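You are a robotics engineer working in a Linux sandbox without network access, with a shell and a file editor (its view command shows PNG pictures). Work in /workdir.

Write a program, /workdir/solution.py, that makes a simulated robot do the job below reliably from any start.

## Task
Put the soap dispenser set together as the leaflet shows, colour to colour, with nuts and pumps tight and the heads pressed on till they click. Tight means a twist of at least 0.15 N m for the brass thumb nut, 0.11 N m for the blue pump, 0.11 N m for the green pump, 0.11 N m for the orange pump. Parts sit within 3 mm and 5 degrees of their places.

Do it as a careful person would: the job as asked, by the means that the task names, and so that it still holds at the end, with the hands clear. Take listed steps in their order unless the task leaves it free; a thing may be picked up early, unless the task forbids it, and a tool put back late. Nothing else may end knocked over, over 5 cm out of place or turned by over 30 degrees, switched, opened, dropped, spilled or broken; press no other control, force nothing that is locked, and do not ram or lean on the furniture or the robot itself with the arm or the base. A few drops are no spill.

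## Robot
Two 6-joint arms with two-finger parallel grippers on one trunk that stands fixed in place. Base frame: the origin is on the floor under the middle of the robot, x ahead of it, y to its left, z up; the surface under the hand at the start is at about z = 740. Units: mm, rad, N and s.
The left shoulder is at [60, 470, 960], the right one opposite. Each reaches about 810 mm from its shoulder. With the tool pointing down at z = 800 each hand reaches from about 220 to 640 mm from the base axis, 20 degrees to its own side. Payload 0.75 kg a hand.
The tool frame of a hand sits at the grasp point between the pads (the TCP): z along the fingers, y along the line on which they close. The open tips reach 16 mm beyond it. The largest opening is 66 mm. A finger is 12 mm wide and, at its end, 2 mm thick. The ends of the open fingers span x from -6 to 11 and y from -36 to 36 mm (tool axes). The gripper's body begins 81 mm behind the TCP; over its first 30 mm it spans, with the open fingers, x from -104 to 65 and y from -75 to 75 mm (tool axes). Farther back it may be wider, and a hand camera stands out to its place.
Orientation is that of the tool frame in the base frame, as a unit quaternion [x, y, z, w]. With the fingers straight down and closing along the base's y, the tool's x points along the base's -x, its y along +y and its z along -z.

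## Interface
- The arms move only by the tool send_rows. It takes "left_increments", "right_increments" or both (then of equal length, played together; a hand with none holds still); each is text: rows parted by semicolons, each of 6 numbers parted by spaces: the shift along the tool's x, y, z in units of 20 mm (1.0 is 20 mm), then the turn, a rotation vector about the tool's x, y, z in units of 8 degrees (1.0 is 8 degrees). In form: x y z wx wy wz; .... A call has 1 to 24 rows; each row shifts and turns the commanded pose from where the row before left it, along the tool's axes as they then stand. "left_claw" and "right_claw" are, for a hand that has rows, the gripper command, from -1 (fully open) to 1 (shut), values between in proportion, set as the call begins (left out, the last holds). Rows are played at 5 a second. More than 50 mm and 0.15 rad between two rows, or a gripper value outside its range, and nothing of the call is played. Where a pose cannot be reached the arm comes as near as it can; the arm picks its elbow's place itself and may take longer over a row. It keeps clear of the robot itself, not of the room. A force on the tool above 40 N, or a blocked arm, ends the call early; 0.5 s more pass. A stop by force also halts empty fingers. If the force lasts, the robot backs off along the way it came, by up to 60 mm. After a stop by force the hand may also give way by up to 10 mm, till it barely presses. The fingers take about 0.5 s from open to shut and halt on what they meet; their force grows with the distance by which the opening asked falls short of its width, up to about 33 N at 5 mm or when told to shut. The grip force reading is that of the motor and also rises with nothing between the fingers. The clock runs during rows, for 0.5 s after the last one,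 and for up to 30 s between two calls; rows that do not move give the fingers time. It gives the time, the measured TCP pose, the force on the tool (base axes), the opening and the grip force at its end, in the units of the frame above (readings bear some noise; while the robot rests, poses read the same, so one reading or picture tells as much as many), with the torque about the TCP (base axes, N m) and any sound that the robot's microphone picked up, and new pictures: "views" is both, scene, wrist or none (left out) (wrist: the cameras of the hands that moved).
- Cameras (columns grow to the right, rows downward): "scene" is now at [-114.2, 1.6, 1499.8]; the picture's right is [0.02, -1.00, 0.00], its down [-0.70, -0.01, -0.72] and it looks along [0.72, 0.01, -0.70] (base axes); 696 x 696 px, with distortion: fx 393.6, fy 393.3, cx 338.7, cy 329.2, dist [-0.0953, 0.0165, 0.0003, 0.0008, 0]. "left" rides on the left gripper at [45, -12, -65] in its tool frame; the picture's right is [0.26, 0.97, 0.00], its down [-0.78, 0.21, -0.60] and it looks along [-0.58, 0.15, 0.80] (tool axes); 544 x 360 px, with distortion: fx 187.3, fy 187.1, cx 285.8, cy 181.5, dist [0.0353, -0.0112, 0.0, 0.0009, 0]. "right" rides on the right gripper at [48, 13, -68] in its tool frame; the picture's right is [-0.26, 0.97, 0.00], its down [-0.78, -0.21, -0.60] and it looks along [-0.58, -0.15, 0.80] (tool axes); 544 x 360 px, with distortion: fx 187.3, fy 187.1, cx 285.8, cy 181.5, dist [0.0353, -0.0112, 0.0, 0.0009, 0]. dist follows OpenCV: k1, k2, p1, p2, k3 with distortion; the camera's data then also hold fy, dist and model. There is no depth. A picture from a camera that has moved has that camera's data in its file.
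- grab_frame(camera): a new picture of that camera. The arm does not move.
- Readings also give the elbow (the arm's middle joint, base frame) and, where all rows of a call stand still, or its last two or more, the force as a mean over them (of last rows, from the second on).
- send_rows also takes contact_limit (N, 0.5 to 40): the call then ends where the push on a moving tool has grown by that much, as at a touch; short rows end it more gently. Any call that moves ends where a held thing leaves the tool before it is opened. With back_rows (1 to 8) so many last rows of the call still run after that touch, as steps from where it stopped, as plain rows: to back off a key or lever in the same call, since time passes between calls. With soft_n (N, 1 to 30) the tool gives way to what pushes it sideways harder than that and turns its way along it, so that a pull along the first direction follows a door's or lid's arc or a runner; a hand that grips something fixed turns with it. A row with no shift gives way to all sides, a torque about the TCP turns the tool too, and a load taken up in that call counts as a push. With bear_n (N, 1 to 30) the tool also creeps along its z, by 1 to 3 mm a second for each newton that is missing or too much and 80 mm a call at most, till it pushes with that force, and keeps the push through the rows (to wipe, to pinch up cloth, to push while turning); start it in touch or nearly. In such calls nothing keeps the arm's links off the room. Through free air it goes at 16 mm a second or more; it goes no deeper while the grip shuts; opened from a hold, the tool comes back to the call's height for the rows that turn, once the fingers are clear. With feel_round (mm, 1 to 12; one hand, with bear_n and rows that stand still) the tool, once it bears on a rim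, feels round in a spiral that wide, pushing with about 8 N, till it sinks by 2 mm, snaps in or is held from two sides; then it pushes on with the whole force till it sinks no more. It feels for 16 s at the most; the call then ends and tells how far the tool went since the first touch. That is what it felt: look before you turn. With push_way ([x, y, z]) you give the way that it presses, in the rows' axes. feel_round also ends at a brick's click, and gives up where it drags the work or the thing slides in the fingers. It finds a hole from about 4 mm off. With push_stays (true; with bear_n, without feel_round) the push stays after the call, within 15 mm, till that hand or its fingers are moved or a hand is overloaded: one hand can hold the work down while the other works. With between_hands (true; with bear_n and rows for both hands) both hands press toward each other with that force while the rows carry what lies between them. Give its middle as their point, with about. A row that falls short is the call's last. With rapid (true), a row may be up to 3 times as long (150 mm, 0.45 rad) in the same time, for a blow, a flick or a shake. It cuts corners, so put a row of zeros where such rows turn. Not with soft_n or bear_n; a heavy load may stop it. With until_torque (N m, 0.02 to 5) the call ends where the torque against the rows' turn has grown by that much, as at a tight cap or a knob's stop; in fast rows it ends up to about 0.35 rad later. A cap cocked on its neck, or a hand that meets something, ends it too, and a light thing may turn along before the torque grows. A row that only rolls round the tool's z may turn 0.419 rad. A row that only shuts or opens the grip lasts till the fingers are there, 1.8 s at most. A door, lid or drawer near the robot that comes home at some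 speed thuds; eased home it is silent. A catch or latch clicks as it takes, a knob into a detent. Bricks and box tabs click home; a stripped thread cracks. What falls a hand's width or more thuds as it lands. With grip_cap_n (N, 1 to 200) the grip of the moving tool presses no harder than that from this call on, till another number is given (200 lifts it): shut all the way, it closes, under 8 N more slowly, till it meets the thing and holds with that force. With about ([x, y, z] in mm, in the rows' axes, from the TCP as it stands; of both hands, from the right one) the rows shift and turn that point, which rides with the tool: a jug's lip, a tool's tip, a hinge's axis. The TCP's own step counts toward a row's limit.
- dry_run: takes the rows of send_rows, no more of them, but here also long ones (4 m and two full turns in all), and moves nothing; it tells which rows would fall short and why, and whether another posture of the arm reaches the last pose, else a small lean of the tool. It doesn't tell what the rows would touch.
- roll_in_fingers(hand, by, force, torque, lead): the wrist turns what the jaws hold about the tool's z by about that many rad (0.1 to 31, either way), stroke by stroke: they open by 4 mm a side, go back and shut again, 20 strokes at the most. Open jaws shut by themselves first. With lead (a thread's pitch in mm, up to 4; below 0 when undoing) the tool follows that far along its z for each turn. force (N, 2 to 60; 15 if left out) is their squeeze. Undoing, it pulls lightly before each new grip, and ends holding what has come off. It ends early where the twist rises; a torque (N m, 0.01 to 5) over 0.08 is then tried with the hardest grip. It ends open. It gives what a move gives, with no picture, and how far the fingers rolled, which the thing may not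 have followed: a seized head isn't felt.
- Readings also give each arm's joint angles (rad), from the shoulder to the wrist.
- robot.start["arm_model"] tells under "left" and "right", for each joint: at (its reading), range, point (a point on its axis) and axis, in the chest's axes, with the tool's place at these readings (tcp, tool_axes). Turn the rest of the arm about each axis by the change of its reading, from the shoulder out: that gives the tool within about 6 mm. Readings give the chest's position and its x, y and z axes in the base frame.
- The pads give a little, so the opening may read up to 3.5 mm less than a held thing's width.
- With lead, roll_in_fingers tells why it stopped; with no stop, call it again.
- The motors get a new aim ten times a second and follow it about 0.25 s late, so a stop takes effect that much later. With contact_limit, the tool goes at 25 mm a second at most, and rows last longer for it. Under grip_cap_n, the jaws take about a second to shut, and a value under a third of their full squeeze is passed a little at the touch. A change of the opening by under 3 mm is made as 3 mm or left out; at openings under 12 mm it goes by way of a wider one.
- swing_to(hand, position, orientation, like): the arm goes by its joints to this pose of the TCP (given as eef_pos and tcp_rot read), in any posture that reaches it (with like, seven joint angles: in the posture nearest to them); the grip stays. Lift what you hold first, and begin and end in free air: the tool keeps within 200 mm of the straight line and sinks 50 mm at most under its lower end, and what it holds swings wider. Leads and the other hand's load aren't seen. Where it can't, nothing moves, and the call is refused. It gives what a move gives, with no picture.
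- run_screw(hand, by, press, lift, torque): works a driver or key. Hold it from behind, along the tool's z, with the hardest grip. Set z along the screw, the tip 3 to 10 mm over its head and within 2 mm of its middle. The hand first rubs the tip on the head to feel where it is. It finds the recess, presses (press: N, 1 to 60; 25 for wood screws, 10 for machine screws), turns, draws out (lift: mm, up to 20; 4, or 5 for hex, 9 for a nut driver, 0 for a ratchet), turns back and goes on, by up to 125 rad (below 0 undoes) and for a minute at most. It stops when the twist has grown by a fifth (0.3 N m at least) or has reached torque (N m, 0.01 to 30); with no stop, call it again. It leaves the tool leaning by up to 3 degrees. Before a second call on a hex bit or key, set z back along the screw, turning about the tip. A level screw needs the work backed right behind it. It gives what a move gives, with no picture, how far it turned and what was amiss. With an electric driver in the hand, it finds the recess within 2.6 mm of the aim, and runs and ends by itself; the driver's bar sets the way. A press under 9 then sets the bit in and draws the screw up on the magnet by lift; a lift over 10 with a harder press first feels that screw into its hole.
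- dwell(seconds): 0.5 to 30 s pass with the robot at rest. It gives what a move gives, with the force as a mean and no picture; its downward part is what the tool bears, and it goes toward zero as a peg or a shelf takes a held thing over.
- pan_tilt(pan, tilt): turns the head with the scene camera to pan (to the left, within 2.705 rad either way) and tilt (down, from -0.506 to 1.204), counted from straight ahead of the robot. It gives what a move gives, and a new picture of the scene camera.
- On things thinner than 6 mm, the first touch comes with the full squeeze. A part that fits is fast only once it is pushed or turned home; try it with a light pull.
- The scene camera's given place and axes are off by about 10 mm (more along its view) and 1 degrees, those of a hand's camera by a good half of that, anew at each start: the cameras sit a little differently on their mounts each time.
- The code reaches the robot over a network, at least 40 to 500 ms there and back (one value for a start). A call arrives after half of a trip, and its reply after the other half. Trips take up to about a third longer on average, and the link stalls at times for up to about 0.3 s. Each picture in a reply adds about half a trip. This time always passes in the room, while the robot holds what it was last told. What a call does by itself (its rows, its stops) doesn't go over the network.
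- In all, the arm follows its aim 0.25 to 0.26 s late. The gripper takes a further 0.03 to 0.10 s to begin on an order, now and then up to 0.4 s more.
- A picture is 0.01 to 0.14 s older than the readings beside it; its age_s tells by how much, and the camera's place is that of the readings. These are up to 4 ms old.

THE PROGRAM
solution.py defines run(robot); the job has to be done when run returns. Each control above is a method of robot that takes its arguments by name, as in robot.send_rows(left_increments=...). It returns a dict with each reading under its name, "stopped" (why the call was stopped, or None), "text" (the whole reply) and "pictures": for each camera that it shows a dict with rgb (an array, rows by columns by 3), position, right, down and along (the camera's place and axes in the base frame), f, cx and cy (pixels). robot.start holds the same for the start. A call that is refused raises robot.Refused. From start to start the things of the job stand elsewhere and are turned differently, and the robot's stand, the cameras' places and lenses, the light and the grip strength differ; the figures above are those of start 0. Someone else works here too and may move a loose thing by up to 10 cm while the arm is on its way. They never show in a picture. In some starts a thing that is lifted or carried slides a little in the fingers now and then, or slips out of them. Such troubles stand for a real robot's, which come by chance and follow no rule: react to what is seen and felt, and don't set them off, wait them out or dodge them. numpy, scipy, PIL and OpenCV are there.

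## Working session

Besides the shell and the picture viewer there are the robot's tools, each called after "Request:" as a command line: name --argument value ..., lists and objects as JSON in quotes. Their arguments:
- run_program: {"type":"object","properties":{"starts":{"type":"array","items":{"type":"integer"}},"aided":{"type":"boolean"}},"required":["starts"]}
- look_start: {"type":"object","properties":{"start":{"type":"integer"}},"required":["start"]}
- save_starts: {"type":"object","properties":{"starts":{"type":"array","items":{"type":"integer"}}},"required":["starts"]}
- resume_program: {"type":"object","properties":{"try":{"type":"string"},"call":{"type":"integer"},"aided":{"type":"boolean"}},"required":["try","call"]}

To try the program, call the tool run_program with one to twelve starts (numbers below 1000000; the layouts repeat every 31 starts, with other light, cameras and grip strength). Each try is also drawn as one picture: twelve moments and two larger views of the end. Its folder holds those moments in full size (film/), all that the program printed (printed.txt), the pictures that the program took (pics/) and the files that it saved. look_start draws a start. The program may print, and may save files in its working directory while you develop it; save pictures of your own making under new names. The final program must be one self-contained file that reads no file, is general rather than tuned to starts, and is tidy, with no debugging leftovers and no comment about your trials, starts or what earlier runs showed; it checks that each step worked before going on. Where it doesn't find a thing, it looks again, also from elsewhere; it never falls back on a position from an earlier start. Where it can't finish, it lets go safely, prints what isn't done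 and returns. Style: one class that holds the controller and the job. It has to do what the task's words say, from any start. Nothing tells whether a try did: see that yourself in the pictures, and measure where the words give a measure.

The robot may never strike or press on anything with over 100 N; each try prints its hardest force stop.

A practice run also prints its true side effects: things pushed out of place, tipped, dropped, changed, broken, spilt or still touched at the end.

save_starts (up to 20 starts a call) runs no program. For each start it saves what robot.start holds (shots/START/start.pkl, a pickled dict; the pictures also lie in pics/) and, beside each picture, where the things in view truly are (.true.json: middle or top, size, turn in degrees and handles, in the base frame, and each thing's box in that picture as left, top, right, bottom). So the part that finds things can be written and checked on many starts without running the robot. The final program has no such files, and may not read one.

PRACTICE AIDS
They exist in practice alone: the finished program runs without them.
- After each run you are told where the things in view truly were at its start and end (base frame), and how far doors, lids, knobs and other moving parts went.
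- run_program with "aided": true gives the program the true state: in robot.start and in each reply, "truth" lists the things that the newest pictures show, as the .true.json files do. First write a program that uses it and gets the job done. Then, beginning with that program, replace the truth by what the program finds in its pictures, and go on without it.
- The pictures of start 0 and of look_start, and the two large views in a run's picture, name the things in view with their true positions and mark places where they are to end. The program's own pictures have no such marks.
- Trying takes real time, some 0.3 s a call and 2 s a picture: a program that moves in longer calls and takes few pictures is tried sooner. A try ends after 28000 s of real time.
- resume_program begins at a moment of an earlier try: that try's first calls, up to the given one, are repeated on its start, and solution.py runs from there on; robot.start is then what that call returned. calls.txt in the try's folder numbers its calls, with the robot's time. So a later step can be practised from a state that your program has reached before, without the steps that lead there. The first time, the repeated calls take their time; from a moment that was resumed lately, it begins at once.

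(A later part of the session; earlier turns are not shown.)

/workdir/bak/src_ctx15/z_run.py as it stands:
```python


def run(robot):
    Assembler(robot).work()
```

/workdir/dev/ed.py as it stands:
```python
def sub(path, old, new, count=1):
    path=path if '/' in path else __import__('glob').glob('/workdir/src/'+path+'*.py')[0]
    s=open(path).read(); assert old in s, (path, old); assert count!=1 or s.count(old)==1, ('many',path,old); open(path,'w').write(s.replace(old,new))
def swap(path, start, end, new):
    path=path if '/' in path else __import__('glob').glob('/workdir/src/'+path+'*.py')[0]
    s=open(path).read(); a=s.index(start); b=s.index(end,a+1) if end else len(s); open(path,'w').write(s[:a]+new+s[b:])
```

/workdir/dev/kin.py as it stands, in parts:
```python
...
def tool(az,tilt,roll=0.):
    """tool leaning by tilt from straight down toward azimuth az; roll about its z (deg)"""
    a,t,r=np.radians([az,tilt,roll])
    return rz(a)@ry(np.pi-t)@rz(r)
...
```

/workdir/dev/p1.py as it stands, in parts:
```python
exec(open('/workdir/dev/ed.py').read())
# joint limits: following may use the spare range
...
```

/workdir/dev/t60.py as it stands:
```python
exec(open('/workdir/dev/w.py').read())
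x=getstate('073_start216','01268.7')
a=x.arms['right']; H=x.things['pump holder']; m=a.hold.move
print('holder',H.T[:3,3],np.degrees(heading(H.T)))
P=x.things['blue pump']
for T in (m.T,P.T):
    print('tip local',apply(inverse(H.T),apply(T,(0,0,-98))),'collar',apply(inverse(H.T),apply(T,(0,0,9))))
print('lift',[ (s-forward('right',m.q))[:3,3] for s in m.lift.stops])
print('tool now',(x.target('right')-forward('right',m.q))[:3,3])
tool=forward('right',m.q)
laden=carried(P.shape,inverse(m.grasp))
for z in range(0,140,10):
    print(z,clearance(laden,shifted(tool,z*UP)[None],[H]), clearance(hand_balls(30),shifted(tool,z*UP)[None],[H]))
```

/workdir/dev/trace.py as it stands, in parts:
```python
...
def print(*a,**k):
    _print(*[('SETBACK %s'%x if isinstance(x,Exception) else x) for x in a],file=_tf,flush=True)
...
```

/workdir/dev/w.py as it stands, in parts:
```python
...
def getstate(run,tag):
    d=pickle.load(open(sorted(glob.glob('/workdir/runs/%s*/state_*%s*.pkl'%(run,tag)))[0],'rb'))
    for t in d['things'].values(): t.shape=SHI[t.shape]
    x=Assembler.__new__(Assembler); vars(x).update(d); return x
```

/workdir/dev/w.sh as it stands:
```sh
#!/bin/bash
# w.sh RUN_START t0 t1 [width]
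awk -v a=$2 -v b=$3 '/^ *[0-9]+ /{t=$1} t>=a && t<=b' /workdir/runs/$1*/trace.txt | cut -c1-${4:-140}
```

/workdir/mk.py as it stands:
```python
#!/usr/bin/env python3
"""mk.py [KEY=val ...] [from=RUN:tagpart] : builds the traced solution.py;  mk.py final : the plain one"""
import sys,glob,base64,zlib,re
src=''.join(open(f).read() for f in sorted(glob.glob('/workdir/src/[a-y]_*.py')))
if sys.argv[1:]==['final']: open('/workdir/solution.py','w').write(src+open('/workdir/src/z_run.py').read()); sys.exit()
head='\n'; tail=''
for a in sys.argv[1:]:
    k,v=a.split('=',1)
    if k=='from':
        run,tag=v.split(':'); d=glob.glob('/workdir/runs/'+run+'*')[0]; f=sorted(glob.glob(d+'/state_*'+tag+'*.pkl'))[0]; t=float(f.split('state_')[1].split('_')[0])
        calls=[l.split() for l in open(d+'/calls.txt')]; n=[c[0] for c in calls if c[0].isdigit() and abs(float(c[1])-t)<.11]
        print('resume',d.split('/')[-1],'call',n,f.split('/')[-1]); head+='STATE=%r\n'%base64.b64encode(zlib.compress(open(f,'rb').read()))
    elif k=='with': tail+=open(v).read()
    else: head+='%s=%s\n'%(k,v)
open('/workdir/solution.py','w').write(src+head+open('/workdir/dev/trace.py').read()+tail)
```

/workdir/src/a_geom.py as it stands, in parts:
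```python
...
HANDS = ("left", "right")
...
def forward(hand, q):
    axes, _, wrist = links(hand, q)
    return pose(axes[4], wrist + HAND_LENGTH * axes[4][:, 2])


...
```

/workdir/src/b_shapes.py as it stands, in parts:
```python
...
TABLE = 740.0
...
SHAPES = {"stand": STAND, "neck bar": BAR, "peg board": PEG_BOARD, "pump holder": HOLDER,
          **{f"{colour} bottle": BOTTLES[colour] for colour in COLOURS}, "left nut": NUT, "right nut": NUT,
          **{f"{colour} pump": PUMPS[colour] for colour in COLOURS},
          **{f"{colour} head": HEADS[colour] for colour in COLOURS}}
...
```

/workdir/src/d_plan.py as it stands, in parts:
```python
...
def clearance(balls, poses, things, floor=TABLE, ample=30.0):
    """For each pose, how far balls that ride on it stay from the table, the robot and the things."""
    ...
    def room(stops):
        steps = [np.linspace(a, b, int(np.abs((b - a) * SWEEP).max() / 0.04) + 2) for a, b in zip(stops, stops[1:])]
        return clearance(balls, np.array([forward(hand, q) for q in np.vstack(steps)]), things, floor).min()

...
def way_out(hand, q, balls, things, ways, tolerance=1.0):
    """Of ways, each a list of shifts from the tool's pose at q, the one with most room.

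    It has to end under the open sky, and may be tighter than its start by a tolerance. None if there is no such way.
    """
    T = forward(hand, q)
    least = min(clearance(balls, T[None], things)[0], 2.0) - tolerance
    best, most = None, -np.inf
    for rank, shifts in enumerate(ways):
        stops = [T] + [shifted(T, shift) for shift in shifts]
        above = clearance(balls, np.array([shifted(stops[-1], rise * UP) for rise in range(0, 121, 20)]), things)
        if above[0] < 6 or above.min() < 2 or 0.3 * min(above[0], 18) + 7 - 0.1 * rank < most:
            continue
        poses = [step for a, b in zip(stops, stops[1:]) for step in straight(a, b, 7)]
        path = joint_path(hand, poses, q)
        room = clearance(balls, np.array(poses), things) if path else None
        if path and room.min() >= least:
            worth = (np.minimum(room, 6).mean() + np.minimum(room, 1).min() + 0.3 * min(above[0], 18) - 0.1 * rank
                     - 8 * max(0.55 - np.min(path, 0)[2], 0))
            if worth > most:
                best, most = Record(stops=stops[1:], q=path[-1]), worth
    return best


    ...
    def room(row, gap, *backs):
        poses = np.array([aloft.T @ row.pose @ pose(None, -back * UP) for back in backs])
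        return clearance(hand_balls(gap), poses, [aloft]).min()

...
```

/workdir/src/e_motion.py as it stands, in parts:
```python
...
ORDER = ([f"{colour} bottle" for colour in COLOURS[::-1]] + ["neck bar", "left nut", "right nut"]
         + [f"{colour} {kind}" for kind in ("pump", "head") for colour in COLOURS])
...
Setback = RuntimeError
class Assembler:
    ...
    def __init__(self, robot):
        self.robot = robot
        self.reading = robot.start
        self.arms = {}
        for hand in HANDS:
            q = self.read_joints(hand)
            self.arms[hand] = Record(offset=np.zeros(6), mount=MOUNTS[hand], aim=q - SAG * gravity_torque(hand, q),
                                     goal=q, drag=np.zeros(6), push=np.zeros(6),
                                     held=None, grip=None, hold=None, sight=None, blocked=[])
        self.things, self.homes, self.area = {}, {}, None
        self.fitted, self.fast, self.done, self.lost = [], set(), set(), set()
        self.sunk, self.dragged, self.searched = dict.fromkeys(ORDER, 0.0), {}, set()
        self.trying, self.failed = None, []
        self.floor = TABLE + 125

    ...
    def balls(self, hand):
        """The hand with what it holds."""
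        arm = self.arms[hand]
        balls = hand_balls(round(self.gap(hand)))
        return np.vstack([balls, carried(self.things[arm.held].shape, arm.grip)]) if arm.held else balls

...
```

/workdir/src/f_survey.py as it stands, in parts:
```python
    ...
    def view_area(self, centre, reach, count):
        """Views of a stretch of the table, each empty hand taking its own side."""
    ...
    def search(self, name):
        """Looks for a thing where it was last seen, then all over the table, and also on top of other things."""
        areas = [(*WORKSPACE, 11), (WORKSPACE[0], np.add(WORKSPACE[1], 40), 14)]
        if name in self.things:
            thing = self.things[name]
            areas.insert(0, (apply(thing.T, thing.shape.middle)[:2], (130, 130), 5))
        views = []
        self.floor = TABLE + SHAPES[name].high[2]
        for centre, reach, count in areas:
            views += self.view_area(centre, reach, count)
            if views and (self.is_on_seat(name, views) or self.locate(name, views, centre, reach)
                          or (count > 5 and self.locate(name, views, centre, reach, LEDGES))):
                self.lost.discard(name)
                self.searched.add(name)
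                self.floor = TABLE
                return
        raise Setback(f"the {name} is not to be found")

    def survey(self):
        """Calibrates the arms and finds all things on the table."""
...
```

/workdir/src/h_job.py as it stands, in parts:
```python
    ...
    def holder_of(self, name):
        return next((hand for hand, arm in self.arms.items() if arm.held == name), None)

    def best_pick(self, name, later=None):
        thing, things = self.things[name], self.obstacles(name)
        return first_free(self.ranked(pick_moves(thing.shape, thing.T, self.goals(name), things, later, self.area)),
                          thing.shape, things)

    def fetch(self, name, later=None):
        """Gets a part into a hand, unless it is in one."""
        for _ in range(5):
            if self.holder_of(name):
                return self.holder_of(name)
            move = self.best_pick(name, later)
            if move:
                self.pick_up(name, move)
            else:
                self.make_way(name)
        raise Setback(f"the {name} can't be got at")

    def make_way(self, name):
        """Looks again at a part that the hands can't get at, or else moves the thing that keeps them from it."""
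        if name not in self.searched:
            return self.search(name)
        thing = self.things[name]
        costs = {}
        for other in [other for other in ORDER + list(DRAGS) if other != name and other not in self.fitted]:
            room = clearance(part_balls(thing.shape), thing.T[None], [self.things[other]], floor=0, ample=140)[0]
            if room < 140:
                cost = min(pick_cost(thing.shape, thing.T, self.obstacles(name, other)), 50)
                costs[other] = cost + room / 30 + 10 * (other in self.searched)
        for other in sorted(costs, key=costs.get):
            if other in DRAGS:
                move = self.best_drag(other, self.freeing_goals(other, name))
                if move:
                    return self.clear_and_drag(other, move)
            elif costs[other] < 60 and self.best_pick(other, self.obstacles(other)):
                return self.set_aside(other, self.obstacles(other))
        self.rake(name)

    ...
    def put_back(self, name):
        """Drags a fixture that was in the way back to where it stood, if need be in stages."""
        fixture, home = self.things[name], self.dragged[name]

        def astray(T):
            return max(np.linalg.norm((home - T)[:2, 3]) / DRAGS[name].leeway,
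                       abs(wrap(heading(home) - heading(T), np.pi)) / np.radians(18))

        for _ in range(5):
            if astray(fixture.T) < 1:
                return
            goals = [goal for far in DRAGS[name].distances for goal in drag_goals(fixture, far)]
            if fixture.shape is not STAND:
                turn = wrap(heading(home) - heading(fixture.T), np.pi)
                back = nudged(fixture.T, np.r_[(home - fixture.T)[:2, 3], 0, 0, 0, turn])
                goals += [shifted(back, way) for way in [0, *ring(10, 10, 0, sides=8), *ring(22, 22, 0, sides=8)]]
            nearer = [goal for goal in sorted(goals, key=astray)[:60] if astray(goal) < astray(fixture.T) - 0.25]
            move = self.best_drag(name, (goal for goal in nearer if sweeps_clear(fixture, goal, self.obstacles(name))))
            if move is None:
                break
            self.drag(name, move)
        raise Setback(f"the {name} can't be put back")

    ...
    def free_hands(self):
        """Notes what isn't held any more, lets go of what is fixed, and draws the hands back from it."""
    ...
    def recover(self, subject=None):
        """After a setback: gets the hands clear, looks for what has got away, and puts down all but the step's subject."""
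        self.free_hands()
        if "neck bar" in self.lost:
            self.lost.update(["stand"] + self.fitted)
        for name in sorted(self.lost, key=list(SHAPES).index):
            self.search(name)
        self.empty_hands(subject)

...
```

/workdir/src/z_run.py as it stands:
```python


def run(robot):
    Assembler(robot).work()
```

```bash
cd /workdir && dev/w.sh 073_start238 2700 2860 200 | cut -c1-200; dev/w.sh 073_start238 380 560 200 | cut -c1-200
```

```text
2700  peck [-0.8  0.2 -0.7]
2701 PRESS_ON orange head
2701  PRESS left 25
     ! heard: snap
2708  LEAVE left orange head
2713   refit stand 0.81/-0.1 d [0.  0.  0.3] err [-0.2  2.4 -0.7] l0/0
2713   refit orange head 0.78/0.2 d [ 0.4 -1.1 -2.5] err [ 1.5  0.3 -2.5] l1/1
2713 FACE_FRONT orange head
2713  REACH_FOR orange head left c11 w26 tilt30 e1.28 turn-65
2718   refit stand 0.58/-0.2 d [-1.3  0.6  0.3] err [-1.6  3.  -0.3] l0/0
2718   refit orange head 0.71/-0.0 d [ 0.7  1.2 -0.6] err [ 1.5  1.8 -1.7] l0/1
2721   refit stand 0.62/-0.3 d [0.1 0.2 0.7] err [-1.5  3.1  0.3] l0/0
2721   refit orange head 0.88/-0.1 d [ 0.3 -0.3 -0.7] err [ 1.6  1.5 -1.8] l0/1
2730  grip 0.79/0.2 gap 24.5 d [-0.6  0.3 -0.1] [ 1.  0. -1.] err [ 2.5  1.8 -1.5] l1/1
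2733  turn -65/-65  gap 24.5/33 [ -3.7  -9.2 154. ] yaw 55.0 tilt 2 stand [511.0, 148.0] -92.0 83.0
2734  grip 0.59/0.4 gap 24.5 d [-0.1  0.1  0.2] [ 0.  0. -0.] err [ 0.4  0.4 -0.5] l2/2
2734  refit stand 0.70/0.1 d [ 0.9 -5.1  0. ] err [-0.5 -1.9  0.3] l0/0
2737  LEAVE left orange head
2741   refit stand 0.64/0.2 d [ 0.2  4.9 -0.7] err [-0.4  3.1 -0.4] l0/0
2741   refit orange head 0.72/-0.3 d [ 0.3 -3.4  1.9] err [0.7 2.1 0.7] l2/2
2741  REACH_FOR orange head left c8 w26 tilt40 e0.59 turn-65
2750   refit stand 0.79/-0.5 d [-0.6  0.4  1.1] err [-1.   3.5  0.7] l0/0
2750   refit orange head 0.74/-0.2 d [ 1.   0.  -0.5] err [ 1.   2.3 -0.5] l0/2
2758  grip 0.73/-0.1 gap 24.5 d [-0.2  0.1  0.1] [ 0. -1.  1.] err [ 0.7  2.4 -0.5] l1/2
2761  turn -65/-65  gap 24.5/33 [ -8.1   1.7 154. ] yaw -10.0 tilt 2 stand [511.0, 148.0] -92.0 83.0
2762  grip 0.70/-0.0 gap 24.5 d [0.  0.  0.1] [-0. -0.  0.] err [ 0.6  1.7 -0.6] l1/2
2762  refit stand 0.83/0.1 d [ 1.1  0.2 -0.8] err [ 0.   3.7 -0.1] l0/0
2762  PRESS left 20
2768  turn -3/-3  gap 24.5/33 [ -9.1   1.6 154. ] yaw -13.0 tilt 1 stand [511.0, 148.0] -92.0 83.0
2770  grip 0.70/-0.0 gap 24.5 d [ 0.1  0.  -0.1] [-0.  0.  0.] err [ 1.4  2.6 -0.9] l0/1
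2770  refit stand 0.83/0.1 d [ 0.4 -0.1  0. ] err [ 0.3  3.6 -0.1] l0/0
2773  turn 19/19  gap 24.5/33 [-10.   -2.4 154. ] yaw 5.0 tilt 1 stand [511.0, 148.0] -92.0 94.0
2774  grip 0.71/-0.2 gap 24.5 d [ 0.1 -0.  -0.2] [ 0. -0. -0.] err [ 0.4  2.6 -0.3] l0/1
2774  refit stand 0.69/-0.0 d [-1.3 -0.  -0.2] err [-0.9  3.6 -0.3] l0/0
2776  turn -5/-5  gap 24.5/33 [ -8.   -0.3 154. ] yaw 1.0 tilt 1 stand [511.0, 148.0] -92.0 90.0
2777  grip 0.70/-0.2 gap 24.5 d [-0.1 -0.   0. ] [-0.  0.  0.] err [ 0.8  1.7 -0.5] l0/1
2777  refit stand 0.81/-0.1 d [ 0.1 -0.3  0. ] err [-0.8  3.3 -0.3] l0/0
2780  LEAVE left orange head
2784   refit stand 0.74/-0.2 d [0.2 0.  0.2] err [-0.5  3.4 -0.1] l0/0
2784   refit orange head 0.78/-0.1 d [-3.1  1.2 -0.7] err [0.7 1.9 0. ] l0/1
2784 DONE orange head [-11.1   0.6 153. ] yaw 1.0 tilt 1 stand [511.0, 148.0] -92.0 bottle 90.0 real 3563
2788 PUT_BACK pump holder
2788  DRAG pump holder right c2 w4 tilt55 e1.85
2788   REACH_FOR pump holder right c2 w4 tilt55 e1.85
SETBACK the right arm has no free way
2794 RECOVER pump holder
2798 PUT_BACK pump holder
2798  DRAG pump holder right c2 w4 tilt60 e1.90
2798   REACH_FOR pump holder right c2 w4 tilt60 e1.90
2805    refit pump holder 0.77/-0.9 d [-1.8 -1.  -1.5] err [ 0.8  1.1 -1. ] l0/0
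2808    refit pump holder 0.66/-0.8 d [ 0.5  0.2 -0. ] err [ 1.4  1.4 -1. ] l0/0
2813   grip 0.00/0.0 gap 2.8 d [ 0. -0.  0.] [0. 0. 0.] err [ 1.4  1.4 -1. ] l0/0
2826   SEARCH pump holder
2850    found pump holder [ 0.5  1.8 -0.9] l0/0
The set is put together.
 403   found orange pump [ 1.2  2.6 -1.7] l88/88
 403 MAKE_WAY orange pump
 403  REACH_FOR blue pump right c20 w4 tilt34 e0.94
 421   refit blue pump 0.91/-0.1 d [0.2 1.7 0.8] err [ 0.2  3.4 -1.4] l89/88
 424   refit blue pump 0.93/-0.3 d [-0.1 -0.8  0.7] err [-0.1  2.4 -0.4] l89/88
 424   refit pump holder 0.86/-0.8 d [ 0.  -1.4  2.5] err [0.8 1.7 2. ] l0/0
SETBACK there is no room to take the blue pump that way
 424 RECOVER orange pump
 428 MAKE_WAY orange pump
 428  REACH_FOR blue pump right c14 w4 tilt32 e1.02
 451   refit blue pump 0.88/0.0 d [-0.3  1.1 -1. ] err [-0.2  3.6 -1.8] l88/88
 454   refit blue pump 0.92/-0.0 d [ 0.3 -1.5  1.5] err [-0.3  1.9  0.6] l90/88
 454   refit pump holder 0.74/-0.9 d [-0.9  1.4 -1.7] err [-0.1  3.1  0.4] l0/0
 459  grip 0.71/0.2 gap 3.0 d [-0.5  0.3  0.2] [0. 0. 1.] err [-0.   2.2  1.4] l90/88
 464  grip 0.51/0.1 gap 3.0 d [0.1 0.1 0.1] [ 0. -0.  0.] err [0.1 2.  1.1] l90/88
 464  LAY_DOWN right right c8 w4 tilt27 e1.36
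 473   grip 0.68/0.1 gap 3.0 d [-0.  -0.1  0.1] [-0. -0. -0.] err [0.4 2.  0.9] l89/86
 482   SEARCH blue pump
 529    found blue pump [ 0.   1.5 -0.6] l88/88
 529 MAKE_WAY orange pump
 529  DRAG pump holder right c2 w4 tilt55 e1.35
 529   REACH_FOR pump holder right c2 w4 tilt55 e1.35
 548    refit pump holder 0.62/-0.6 d [ 1.2 -0.7  2.2] err [1.2 2.7 2.6] l0/0
 548    refit orange pump 0.67/-1.5 d [-3.4 -0.6  1.7] err [-1.9  1.7 -0.6] l87/88
 548    refit green head 0.66/-0.5 d [ 1.7 -0.3  0.1] err [ 0.7  1.8 -0.2] l90/90
 555   grip 0.00/0.0 gap 2.8 d [ 0. -0. -0.] [0. 0. 0.] err [1.2 2.7 2.6] l0/0
```

```bash
cd /workdir && dev/w.sh 073_start230 1480 1660 200 | cut -c1-170; echo; dev/w.sh 073_start217 1500 1700 200 | cut -c1-170
```

```text
1481  turn -10/-46 0.2 gap 23.4/19 [  0.   0. 122.] yaw -86.0 tilt 0 stand [516.0, 99.0] -90.0 
1484  LEAVE right right nut
1488   refit stand 0.75/-0.0 d [-0.5 -0.3  0.6] err [ 3.3 -5.5  0.1] l0/0
1488   refit right nut 0.83/0.1 d [-0.5  0.8 -0.1] err [ 2.1 -5.1  0.2] l1/0
1488 DONE right nut [  0.   0. 122.] yaw -86.0 tilt 0 stand [516.0, 99.0] -90.0 bottle  real 2226
1488 REACH_FOR blue pump left c4 w30 tilt40 e1.02
1498  refit blue pump 0.89/-0.1 d [ 0.7 -1.1 -1.8] err [ 1.9 -5.5 -3.3] l87/88
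1500  refit blue pump 0.90/-0.1 d [-0.1  0.3  0.3] err [ 1.8 -5.2 -3.1] l87/88
1500  refit stand 0.80/0.1 d [-1.6  2.7 -0.7] err [ 1.4 -3.  -0.6] l0/0
1500  refit peg board 0.87/-0.9 d [-0.1 -1.1 -1.6] err [ 0.6 -5.1 -2. ] l0/0
1500  refit green head 0.88/-0.2 d [ 0.  -1.  -1.9] err [ 1.8 -4.4 -1.3] l0/0
1500  refit rest 0.00/0.0 d [0. 0. 0.] err [ 1.2 -3.1 -0.2] l0/0
1506 grip 0.75/0.2 gap 28.6 d [-0.  -0.1 -0.8] [-0.  0. -0.] err [ 2.3 -4.  -1.6] l87/88
1511 grip 0.83/0.2 gap 28.6 d [-0.2 -0.   0.2] [-0.  0. -0.] err [ 2.  -5.6 -2.2] l87/88
1511 SEAT blue pump left c3 w30 tilt47 e1.36
1518  grip 0.52/0.2 gap 28.6 d [0.2 0.1 0.4] [-0.  0. -0.] err [ 1.4 -5.8 -2.4] l0/1
1518  refit stand 0.87/0.2 d [ 0.9 -1.  -0.6] err [ 2.5 -3.9 -1.2] l0/0
1518  refit blue bottle 0.00/0.0 d [0. 0. 0.] err [ 3.2 -4.4 -0.9] l0/0
1518  PEEK left blue bottle
1524   grip 0.57/-0.1 gap 28.6 d [ 0.1 -0.1 -0.3] [0. 0. 0.] err [ 1.5 -5.5 -1.5] l0/1
1527  refit stand 0.88/0.2 d [-0.2  0.  -0.5] err [ 2.4 -3.9 -1.6] l0/0
1527  refit blue bottle 0.49/0.3 d [-1.1 -0.2  0.3] err [ 1.8 -4.6 -1.1] l0/0
1527  LOWER_TUBE left
1530   grip 0.51/0.1 gap 28.6 d [-0.1  0.1  0.2] [-0. -0. -0.] err [ 1.4 -4.9 -1.6] l0/1
1530   refit stand 0.89/0.2 d [-0.1 -0.1 -0.1] err [ 2.4 -3.9 -1.7] l0/0
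1530   refit blue bottle 0.46/0.3 d [-0.2 -0.1 -0.1] err [ 1.6 -4.8 -1.4] l0/0
1534   tube [ -1.3   0.2 115.5] aim [  0.  -0. 116.] F [ 5.3 -1.9  2.3]
1535   tube [ -0.1   0.4 101.4] aim [  0.  -0. 101.] F [ 1.2 -0.6  2.4]
1537   tube [-1.2  0.8 79.2] aim [ 0. -0. 78.] F [2.2 0.6 3. ]
1539   tube [-1.4  0.3 50.6] aim [ 0. -0. 50.] F [0.6 0.1 3.3]
1541   tube [-0.1  0.2 26.7] aim [ 0. -0. 26.] F [ 0.6 -0.8  3.8]
1543  grip 0.65/0.1 gap 28.6 d [-0.3  1.6  3.2] [-18.   4.  -4.] err [-9.7 -5.9 -2.7] l15/1
SETBACK the blue pump has slipped in the fingers
1548 RECOVER blue pump
1551  SEARCH stand
1580   found stand [ 3.7 -3.5 -1.1] l0/0
1580 LAY_DOWN left left c7 w30 tilt43 e1.70
1594  grip 0.85/0.2 gap 28.6 d [ 0.3 -0.9 -3.9] [16. -3.  5.] err [ 3.4 -4.6 -0.2] l90/91
SETBACK the blue pump has slipped in the fingers
1594 RECOVER blue pump
1603 LAY_DOWN left left c8 w30 tilt41 e1.41
1608  grip 0.79/0.1 gap 28.6 d [ 0.1 -0.  -0.3] [ 0. -0. -0.] err [ 3.4 -4.8  1. ] l88/89
1616  SEARCH blue pump
1632   found blue pump [ 3.1 -4.5  0.2] l89/88
1632 REACH_FOR blue pump left c3 w30 tilt17 e1.49
1639  refit blue pump 0.84/-0.1 d [ 0.2 -0.9 -0.6] err [ 3.3 -5.4 -1. ] l88/88
1641  refit blue pump 0.88/-0.1 d [0.1 0.3 0.7] err [ 3.4 -5.1 -0.4] l87/88
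1648 grip 0.85/-0.0 gap 28.6 d [-0.2 -0.1 -0. ] [-0. -0.  1.] err [ 3.  -4.9  0.1] l88/88
1651 grip 0.82/0.4 gap 28.6 d [-0.7  0.2  1.2] [-0. -0. -0.] err [ 2.8 -6.7 -0.6] l88/88
1651 SEAT blue pump left c2 w30 tilt73 e1.67
1658  grip 0.62/-0.1 gap 28.6 d [ 0.6  0.  -0.9] [-0.  0. -1.] err [ 2.9 -4.9 -2.2] l0/0
1658  refit stand 0.88/-0.3 d [ 0.  -0.5  1.2] err [ 3.8 -4.   0.1] l0/0
1658  refit blue bottle 0.30/0.2 d [0. 0. 0.] err [ 3.5 -4.9  0.5] l0/0
1658  PEEK left blue bottle

1509   found blue pump [-1.  -2.3  1.6] l89/88
1509 REACH_FOR blue pump left c3 w30 tilt35 e0.99
1517  refit blue pump 0.87/-0.2 d [ 0.5 -0.2 -2.9] err [-0.5 -2.4 -2.2] l88/88
1519  refit blue pump 0.89/-0.1 d [-0.3 -0.   0.4] err [-0.8 -2.5 -1.9] l87/88
1519  refit orange pump 0.84/-0.6 d [-0.8  0.4 -2. ] err [-2.5 -0.4  0.9] l90/88
1519  refit rest 0.58/-0.3 d [-1.3 -2.6 -0.5] err [-3.5 -5.3 -0.4] l0/0
1525 grip 0.80/0.0 gap 28.7 d [-1.2 -0.  -0.4] [-0.  0. -1.] err [-1.8 -2.6 -1.1] l87/88
1528 grip 0.86/-0.0 gap 28.7 d [-0.3  0.1  0.3] [ 0. -0.  0.] err [-1.2 -2.8 -0.7] l88/88
1528 SEAT blue pump left c2 w30 tilt54 e1.18
1535  grip 0.77/0.0 gap 28.7 d [ 0.4 -0.  -0.3] [-0.  0. -0.] err [-2.1 -2.6 -2. ] l0/0
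1535  refit stand 0.88/0.2 d [-0.3 -0.7 -1.3] err [-1.3 -2.2 -0.8] l0/0
1535  refit blue bottle 0.00/0.0 d [0. 0. 0.] err [-1.5 -1.4 -0.6] l0/0
1535  PEEK left blue bottle
1539   grip 0.73/-0.0 gap 28.7 d [-0.1  0.2  0.7] [-0.  0. -0.] err [-1.7 -3.  -2.5] l0/1
1542  refit stand 0.90/0.2 d [ 0.  -0.1  0. ] err [-1.2 -2.3 -0.8] l0/0
1542  refit blue bottle 0.13/0.1 d [0. 0. 0.] err [-1.4 -1.5 -0.6] l0/0
SETBACK the blue bottle isn't as it was
1542 RECOVER blue pump
1544  SEARCH stand
1574   found stand [-2.  -1.9  0.7] l0/0
1574  SEARCH blue bottle
1598   refit stand 0.67/0.2 d [-0.  -0.6 -1.3] err [-1.8 -2.  -0.6] l0/0
1598   refit blue bottle 0.87/-0.1 d [-0.2  0.3  0.5] err [-3.3 -1.1 -0.5] l0/0
1598   found blue bottle [-3.5 -1.2 -1. ] l0/0
1598 SEAT blue pump left c5 w30 tilt54 e1.21
1608  grip 0.76/0.0 gap 28.7 d [ 0.  -0.2 -0.7] [0. 0. 0.] err [-2.3 -2.1 -1.6] l1/1
1608  refit stand 0.87/0.1 d [ 1.   0.5 -0.3] err [-1.  -2.  -0.9] l0/0
1608  refit blue bottle 0.00/0.0 d [0. 0. 0.] err [-2.7 -1.2 -0.6] l0/0
1608  PEEK left blue bottle
1611   grip 0.62/-0.3 gap 28.7 d [0.1 0.1 0.3] [-0.  0. -0.] err [-2.3 -2.7 -1.5] l1/0
1613  refit stand 0.90/0.2 d [-0.3 -0.1 -0.3] err [-1.3 -2.1 -1.2] l0/0
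1613  refit blue bottle 0.00/0.0 d [0. 0. 0.] err [-3.  -1.3 -1. ] l0/0
1613  LOWER_TUBE left
1615   grip 0.77/0.1 gap 28.7 d [-0.3  0.   0.1] [ 0. -0.  0.] err [-2.6 -1.8 -2. ] l1/1
1615   refit stand 0.90/0.2 d [-0.1 -0.   0.1] err [-1.4 -2.1 -1.1] l0/0
1615   refit blue bottle 0.00/0.0 d [0. 0. 0.] err [-3.1 -1.3 -0.9] l0/0
1617   tube [  0.3  -0.2 115.5] aim [  0.  -0. 116.] F [-0.4  0.   1.2]
1618   tube [ -0.3  -0.4 100.7] aim [ -0.  -0. 101.] F [ 1.4 -0.2  3.4]
1620   tube [-0.6 -0.1 78.5] aim [-0. -0. 78.] F [ 2.5 -0.3  3.4]
1622   tube [-0.3 -0.2 49.3] aim [-0. -0. 50.] F [ 1.3 -0.2  1.8]
1623   tube [-0.4 -0.5 25.7] aim [-0.  0. 26.] F [2.3 0.2 3.2]
1625  grip 0.56/-0.3 gap 28.7 d [0.2 0.  0.3] [-0.  1. -0.] err [-2.  -2.9 -2.2] l1/0
1625  refit stand 0.84/0.2 d [-0.3  0.1 -0. ] err [-1.5 -2.  -1.2] l0/0
1625  refit blue bottle 0.00/0.0 d [0. 0. 0.] err [-3.2 -1.2 -1.1] l0/0
1630  peck [-0.5 -0.3 -0.2]
1634  LEAVE left blue pump
1637   refit stand 0.71/0.2 d [ 0.2 -0.2 -0.3] err [-1.4 -2.3 -1.4] l0/0
1637   refit blue pump 0.49/-0.2 d [0. 0. 0.] err [-2.1 -2.9 -1.2] l0/0
SETBACK the blue pump doesn't seem to sit right
1637 RECOVER blue pump
1640  SEARCH stand
1684   found stand [-1.1 -1.  -0.4] l0/0
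1684  SEARCH blue pump
```

```bash
cd /workdir && python - <<'E'
exec(open('dev/ed.py').read())
sub('d','''    It has to end under the open sky, and may be tighter than its start by a tolerance. None if there is no such way.
''','''    It has to end under the open sky. It may be tighter than its start by a tolerance, but once free it has to stay so.
    None if there is no such way.
''')
sub('d','''for rise in range(0, 121, 20)]), things)''','''for rise in range(0, 121, 12)]), things)''')
sub('d','''        if path and room.min() >= least:
''','''        if path and (room >= np.clip(np.maximum.accumulate(room) - tolerance, least, max(least, 1 - tolerance))).all():
''')
sub('e','''        self.sunk, self.dragged, self.searched = dict.fromkeys(ORDER, 0.0), {}, set()
''','''        self.sunk, self.dragged, self.searched, self.knocked = dict.fromkeys(ORDER, 0.0), {}, set(), set()
''')
sub('h','''                return self.holder_of(name)
            move = self.best_pick(name, later)
''','''                return self.holder_of(name)
            self.look_after_knocks()
            move = self.best_pick(name, later)
''')
sub('h','''    def make_way(self, name):
''','''    def note_knocks(self):
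        """Notes whether the pump holder is close to a hand after a setback, and so may have been pushed."""
        name = "pump holder"
        for hand in HANDS if self.homes else ():
            if clearance(self.balls(hand), self.tool(hand)[None], [self.things[name]], floor=0, ample=60)[0] < 60:
                self.dragged.setdefault(name, self.things[name].T)
                self.knocked.add(name)

    def look_after_knocks(self):
        while self.knocked:
            self.search(self.knocked.pop())

    def make_way(self, name):
''')
sub('h','''        """Drags a fixture that was in the way back to where it stood, if need be in stages."""
''','''        """Drags a fixture that has been moved back to where it stood, if need be in stages."""
        self.look_after_knocks()
''')
sub('h','''        self.free_hands()
        if "neck bar" in self.lost:
''','''        self.note_knocks()
        self.free_hands()
        if "neck bar" in self.lost:
''')
sub('f','''        self.floor = TABLE + SHAPES[name].high[2]
        for centre, reach, count in areas:
            views += self.view_area(centre, reach, count)
''','''        self.floor = TABLE + SHAPES[name].high[2]
        for centre, reach, count in areas:
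            views += self.view_area(centre, reach, count)
''')
sub('f','''                return
        raise Setback(f"the {name} is not to be found")
''','''                return
        self.floor = TABLE
        raise Setback(f"the {name} is not to be found")
''')
E
grep -n "dragged" src/*
```

```text
src/d_plan.py:369:    """Whether a fixture that is dragged to a goal keeps off the things that don't ride on it."""
src/d_plan.py:392:    """Poses to which a fixture can be dragged by going so far."""
src/e_motion.py:35:# How far a fixture may be dragged out of the way at a time, and how far off it may be left.
src/e_motion.py:57:        self.sunk, self.dragged, self.searched, self.knocked = dict.fromkeys(ORDER, 0.0), {}, set(), set()
src/h_job.py:29:                self.dragged.setdefault(name, self.things[name].T)
src/h_job.py:74:        """A part's pose and the things around it, once a fixture has been dragged to a goal."""
src/h_job.py:88:        self.dragged.setdefault(name, self.things[name].T)
src/h_job.py:136:        fixture, home = self.things[name], self.dragged[name]
src/h_job.py:282:        for step in [(self.rest_arms,)] + [(self.put_back, name) for name in self.dragged] + [(self.rest_arms,)]:
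```

```bash
cd /workdir && export OMP_NUM_THREADS=1 OPENBLAS_NUM_THREADS=1; ./mk.py final; cat dev/off.py dev/t47.py; cat >> dev/t60.py <<'E'
x=getstate('073_start216','01251.9')
mv=x.best_pick('blue pump'); t=forward(mv.hand,mv.q)
print(mv.hand,mv.cost,mv.width,[(s-t)[:3,3] for s in mv.lift.stops])
E
python dev/t60.py | tail -1
```

```text
import pickle,sys,glob,time,json
for f in sorted(glob.glob('/workdir/src/[a-y]_*.py')): pass
exec(''.join(open(f).read() for f in sorted(glob.glob('/workdir/src/[a-y]_*.py')))+open('/workdir/dev/cal.py').read()+open('/workdir/dev/lab.py').read())
np.set_printoptions(suppress=True,linewidth=190,precision=2)
def load(run): return pickle.load(open(glob.glob('/workdir/runs/'+run+'*/log.pkl')[0],'rb'))
def thaw(V):
    for v in V: v.rgb=v.rgb.astype('float32'); v.layers={}
    return V
def truth(start): return json.load(open(glob.glob('/workdir/shots/%d/pics/*scene.true.json'%start)[0]))['things']
def image(v): return (255*(v.rgb[...,::-1].clip(0,255)/255)**.8).astype('uint8')
def overlay(v,items,scale=1.25,tag=''):
    im=cv2.resize(image(v),None,fx=scale,fy=scale,interpolation=cv2.INTER_CUBIC)
    for s,T in items:
        try: P,px,n,c=outline(v,s,T,spacing=3)
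        except ValueError: continue
        for p in ((px+.5)*scale-.5).round().astype(int): cv2.circle(im,tuple(map(int,p)),0,(255,0,255),-1)
    cv2.putText(im,tag,(5,14),0,.5,(0,0,255)); return im
def draw(v,s,T,scale=3,pad=15,size=None,tag=''):
    P,px,n,c=outline(v,s,T,spacing=2); im=image(v)
    if not len(px): return np.zeros((10,10,3),'uint8')
    a=np.maximum(px.min(0)-pad,0).astype(int); b=(px.max(0)+pad).astype(int); im=im[a[1]:b[1],a[0]:b[0]]
    if size: scale=size/max(im.shape[:2])
    im=cv2.resize(im,None,fx=scale,fy=scale,interpolation=cv2.INTER_CUBIC)
    for p in ((px-a+.5)*scale-.5).round().astype(int): cv2.circle(im,tuple(map(int,p)),0,(255,0,255),-1)
    cv2.putText(im,tag,(3,12),0,.4,(0,0,255)); return im
def grid(ims,n,out='/workdir/v/m.png'):
    ims=list(ims); h=max(i.shape[0] for i in ims); w=max(i.shape[1] for i in ims)
    ims=[np.pad(i,((0,h-i.shape[0]),(0,w-i.shape[1]),(0,0))) for i in ims]; ims+=[ims[0]*0]*(-len(ims)%n)
    cv2.imwrite(out,np.vstack([np.hstack(ims[i:i+n]) for i in range(0,len(ims),n)]))
# offline whole-job planner test with noise: t47.py SEED LAYOUT..
exec(open('/workdir/dev/w.py').read())
import time,traceback
class Fake(Assembler):
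    def __init__(s,th,rng):
        s.rng=rng; s.things=th; s.arms={h:Record(held=None,grip=None,hold=None) for h in HANDS}; s.fitted=[]; s.failed=[]; s.dragged={}; s.lost=set(); s.searched=set()
        s.fast=set(); s.done=set(); s.sunk=dict.fromkeys(ORDER,0.); s.log=Log(); s.robot=Record(Refused=KeyError); s.trying=None
        g=np.r_[rng.normal(0,3),rng.normal(0,4),0]
        for n,t in th.items(): t.T=shifted(t.T,g); s.jog(n,1,.005)
        s.homes={n:t.T for n,t in th.items()}; s.area=ConvexHull([apply(t.T,t.shape.middle)[:2] for t in s.obstacles('leaflet')]).equations
    def jog(s,n,d,a): s.things[n].T=nudged(s.things[n].T,np.r_[s.rng.normal(0,d,2),0,0,0,s.rng.normal(0,a)])
    def drag(s,name,m):
        f=s.things[name]; r=[k for k in ORDER if k not in s.fitted and rides_on(f,s.things[k])]; T=f.T
        goal=nudged(between(T,m.goal,s.rng.uniform(.75,1.05)),np.r_[s.rng.normal(0,1.5,2),0,0,0,s.rng.normal(0,.015)]); mo=goal@inverse(T)
        s.log.append('DRAG %s %s %.0f'%(name.split()[-1],(goal-T)[:2,3].round(),np.degrees(heading(mo))))
        s.place(name,goal); s.homes[name]=goal
        for k in r: s.things[k].T=mo@s.things[k].T
    def survey(s): pass
    def search(s,name): s.searched.add(name); s.lost.discard(name); s.jog(name,.7,.005)
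    def free_hands(s): pass
    def park(s,h): pass
    def pick_up(s,name,m):
        s.trying=m; a=s.arms[m.hand]; a.held=name; a.grip=inverse(m.grasp); a.hold=Record(move=m)
        if m.cost>15: s.log.append('pick %s c%.0f w%d'%(name,m.cost,m.width))
    def lay_down(s,hand,m):
        a=s.arms[hand]; n=a.held; s.log.append(('lay%.0f '%m.cost if m else 'LAYBACK ')+n); m=m or a.hold.move; s.things[n].T=m.T; a.held=None; s.jog(n,3,.05)
    def seat(s,name,m):
        s.arms[m.hand].held=None; s.fitted.append(name); s.things[name].T=m.T
        if m.cost>8: s.log.append('seat %s c%.0f'%(name,m.cost))
    def tighten(s,name):
        m=s.best_turn(name,[-LONG_STROKE]); s.fast.add(name)
        if m.cost>9: s.log.append('turn %s c%.0f t%.0f a%.0f'%(name,m.cost,180-lean(forward(m.hand,m.q)),np.degrees(m.angle)))
    def press_on(s,name): s.best_turn(name,[.2,-.2]); s.fast.add(name)
    def face_front(s,name): s.best_turn(name,[s.askew(name)+.2])
print_=print
import os
class Log(list):
    def append(s,x):
        list.append(s,x)
        if os.environ.get("V"): print_(time.strftime("%M:%S"),x,flush=True)
def one(n):
    t0=time.time(); x=Fake(getworld(n),np.random.default_rng(1000*int(sys.argv[1])+n))
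    globals()['print']=lambda *a:x.log.append('!'+str(a[0]))
    try: x.work()
    except Exception: x.log.append(traceback.format_exc()[-600:])
    print_(n,'t%.0f'%(time.time()-t0),'; '.join(x.log).replace('orange','o').replace('green','g').replace('blue','b'),flush=True)
from multiprocessing import Pool
with Pool(2) as p: p.map(one,list(map(int,sys.argv[2:])),1)
right 4.232527257436388 30 [array([0., 0., 6.]), array([ 49.5, -49.5,   6. ]), array([ 49.5, -49.5,  51. ])]
```

```bash
cd /workdir && export OMP_NUM_THREADS=1 OPENBLAS_NUM_THREADS=1; sed -i 's/s.searched=set()$/s.searched=set(); s.knocked=set()/; s/    def free_hands(s): pass/    def free_hands(s): pass\n    def note_knocks(s): pass/' dev/t47.py; time timeout 570 python dev/t47.py 5 $(seq 0 15) 2>&1 | cut -c1-330
```

```text
1 t81 DRAG holder [ -8. -16.] 1; lay9 g pump; lay6 b head; lay9 o pump; turn o pump c9 t30 a-132; !The set is put together.
2 t70 pick b pump c17 w30; lay10 b pump; lay9 o pump; !The set is put together.
0 t154 DRAG holder [  2. 148.] -1; pick o pump c15 w4; lay9 o pump; lay6 o bottle; lay8 right nut; turn right nut c9 t35 a-113; lay9 b pump; turn b pump c10 t36 a-123; turn g pump c13 t30 a-66; turn o pump c12 t42 a-76; lay7 b head; DRAG holder [  -2. -144.] 1; !The set is put together.
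3 t100 lay8 right nut; pick b pump c15 w8; lay8 b pump; turn g pump c10 t36 a-113; lay8 o pump; lay6 b head; lay7 g head; !The set is put together.
4 t142 DRAG holder [-59.   0.] -0; pick b pump c19 w4; lay10 b pump; DRAG holder [  2. -42.] -42; pick g pump c16 w12; lay11 g pump; lay8 o pump; DRAG stand [-11. -15.] -9; lay7 o head; turn right nut c10 t40 a-123; lay9 g pump; DRAG holder [48. 33.] 34; !The set is put together.
5 t83 pick g pump c17 w30; lay8 g pump; lay9 b pump; lay8 o pump; lay6 b head; !The set is put together.
6 t61 lay8 right nut; pick b pump c16 w4; lay8 b pump; turn g pump c10 t30 a-104; lay6 b head; !The set is put together.
7 t40 lay8 o pump; lay9 b pump; pick g pump c15 w30; lay9 g pump; !The set is put together.
9 t29 lay9 g pump; lay10 b pump; pick o pump c16 w8; lay8 o pump; !The set is put together.
8 t55 DRAG stand [-6. 30.] 5; lay8 right nut; lay8 b pump; pick g pump c23 w4; lay10 g pump; seat o bottle c9; turn g pump c11 t36 a-104; lay8 o pump; lay7 g head; !The set is put together.
10 t43 lay8 g pump; lay8 o pump; !The set is put together.
11 t61 pick o pump c16 w4; lay8 o pump; lay6 o bottle; lay5 g bottle; lay8 right nut; lay9 b pump; turn b pump c10 t36 a-123; lay9 g pump; turn g pump c10 t30 a-104; lay6 g head; lay6 o head; !The set is put together.
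12 t39 pick g pump c16 w30; lay9 g pump; lay8 o pump; turn o pump c9 t30 a-113; lay7 b head; pick g head c17 w16; lay13 g head; !The set is put together.
14 t32 lay8 o pump; lay6 b head; !The set is put together.
15 t34 pick g pump c15 w12; lay8 g pump; lay8 o pump; !The set is put together.
13 t81 lay8 right nut; DRAG holder [43. 75.] -0; lay10 b pump; turn right nut c9 t35 a-123; lay7 g pump; turn o pump c12 t36 a-76; lay7 b head; DRAG holder [-49. -78.] -0; !The set is put together.
real	9m15.710s
user	17m37.992s
sys	0m37.538s
```

```bash
cd /workdir && export OMP_NUM_THREADS=1 OPENBLAS_NUM_THREADS=1; time timeout 570 python dev/t47.py 5 $(seq 16 30) 2>&1 | cut -c1-330
```

```text
17 t28 pick o head c17 w26; lay9 o head; lay9 b pump; turn g pump c9 t36 a-123; !The set is put together.
16 t48 lay8 right nut; lay5 o bottle; lay8 b pump; !The set is put together.
18 t61 lay10 b pump; lay8 g pump; lay9 o pump; !The set is put together.
19 t104 lay8 right nut; lay9 b pump; lay7 o pump; lay7 g head; !The set is put together.
20 t68 lay6 o bottle; lay9 right nut; lay8 b pump; turn b pump c10 t36 a-113; lay9 g pump; turn g pump c10 t36 a-123; !The set is put together.
22 t91 lay8 right nut; lay8 b pump; pick o pump c18 w4; lay9 o pump; turn o pump c10 t30 a-123; lay6 b head; !The set is put together.
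21 t106 pick g pump c18 w4; lay8 g pump; lay8 b pump; DRAG holder [ 44. -76.] 14; DRAG holder [ -3. -21.] 39; !the o pump can't be got at; lay10 o pump; turn right nut c11 t40 a-95; lay7 b head; pick g head c17 w48; lay8 g head; DRAG holder [ 3. 56.] -17; DRAG holder [-43.  38.] -35; !The set is put together.
23 t122 pick g pump c19 w4; lay9 g pump; turn g pump c9 t36 a-123; lay8 o pump; lay11 g head; !The set is put together.
24 t113 lay7 o pump; turn right nut c9 t35 a-123; lay9 b pump; lay9 g pump; lay6 g head; !The set is put together.
25 t57 lay6 b head; lay8 b pump; turn g pump c10 t30 a-95; pick o pump c17 w4; lay9 o pump; turn o pump c10 t36 a-104; !The set is put together.
26 t57 lay9 b pump; turn g pump c9 t30 a-123; lay7 b head; !The set is put together.
28 t49 pick g pump c16 w8; lay7 g pump; turn g pump c9 t30 a-132; !The set is put together.
27 t73 lay11 b pump; lay8 g pump; pick o pump c15 w30; lay8 o pump; turn o pump c10 t36 a-104; lay9 b head; !The set is put together.
29 t64 lay8 g pump; turn g pump c10 t36 a-113; lay9 o pump; lay7 o head; !The set is put together.
real	9m30.021s
user	0m0.361s
sys	0m0.068s
```

```bash
cd /workdir; ./mk.py TRIES=6 && python -c "import ast;ast.parse(open('solution.py').read())"; pkill -f t47.py
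```

```text
(no output)
```

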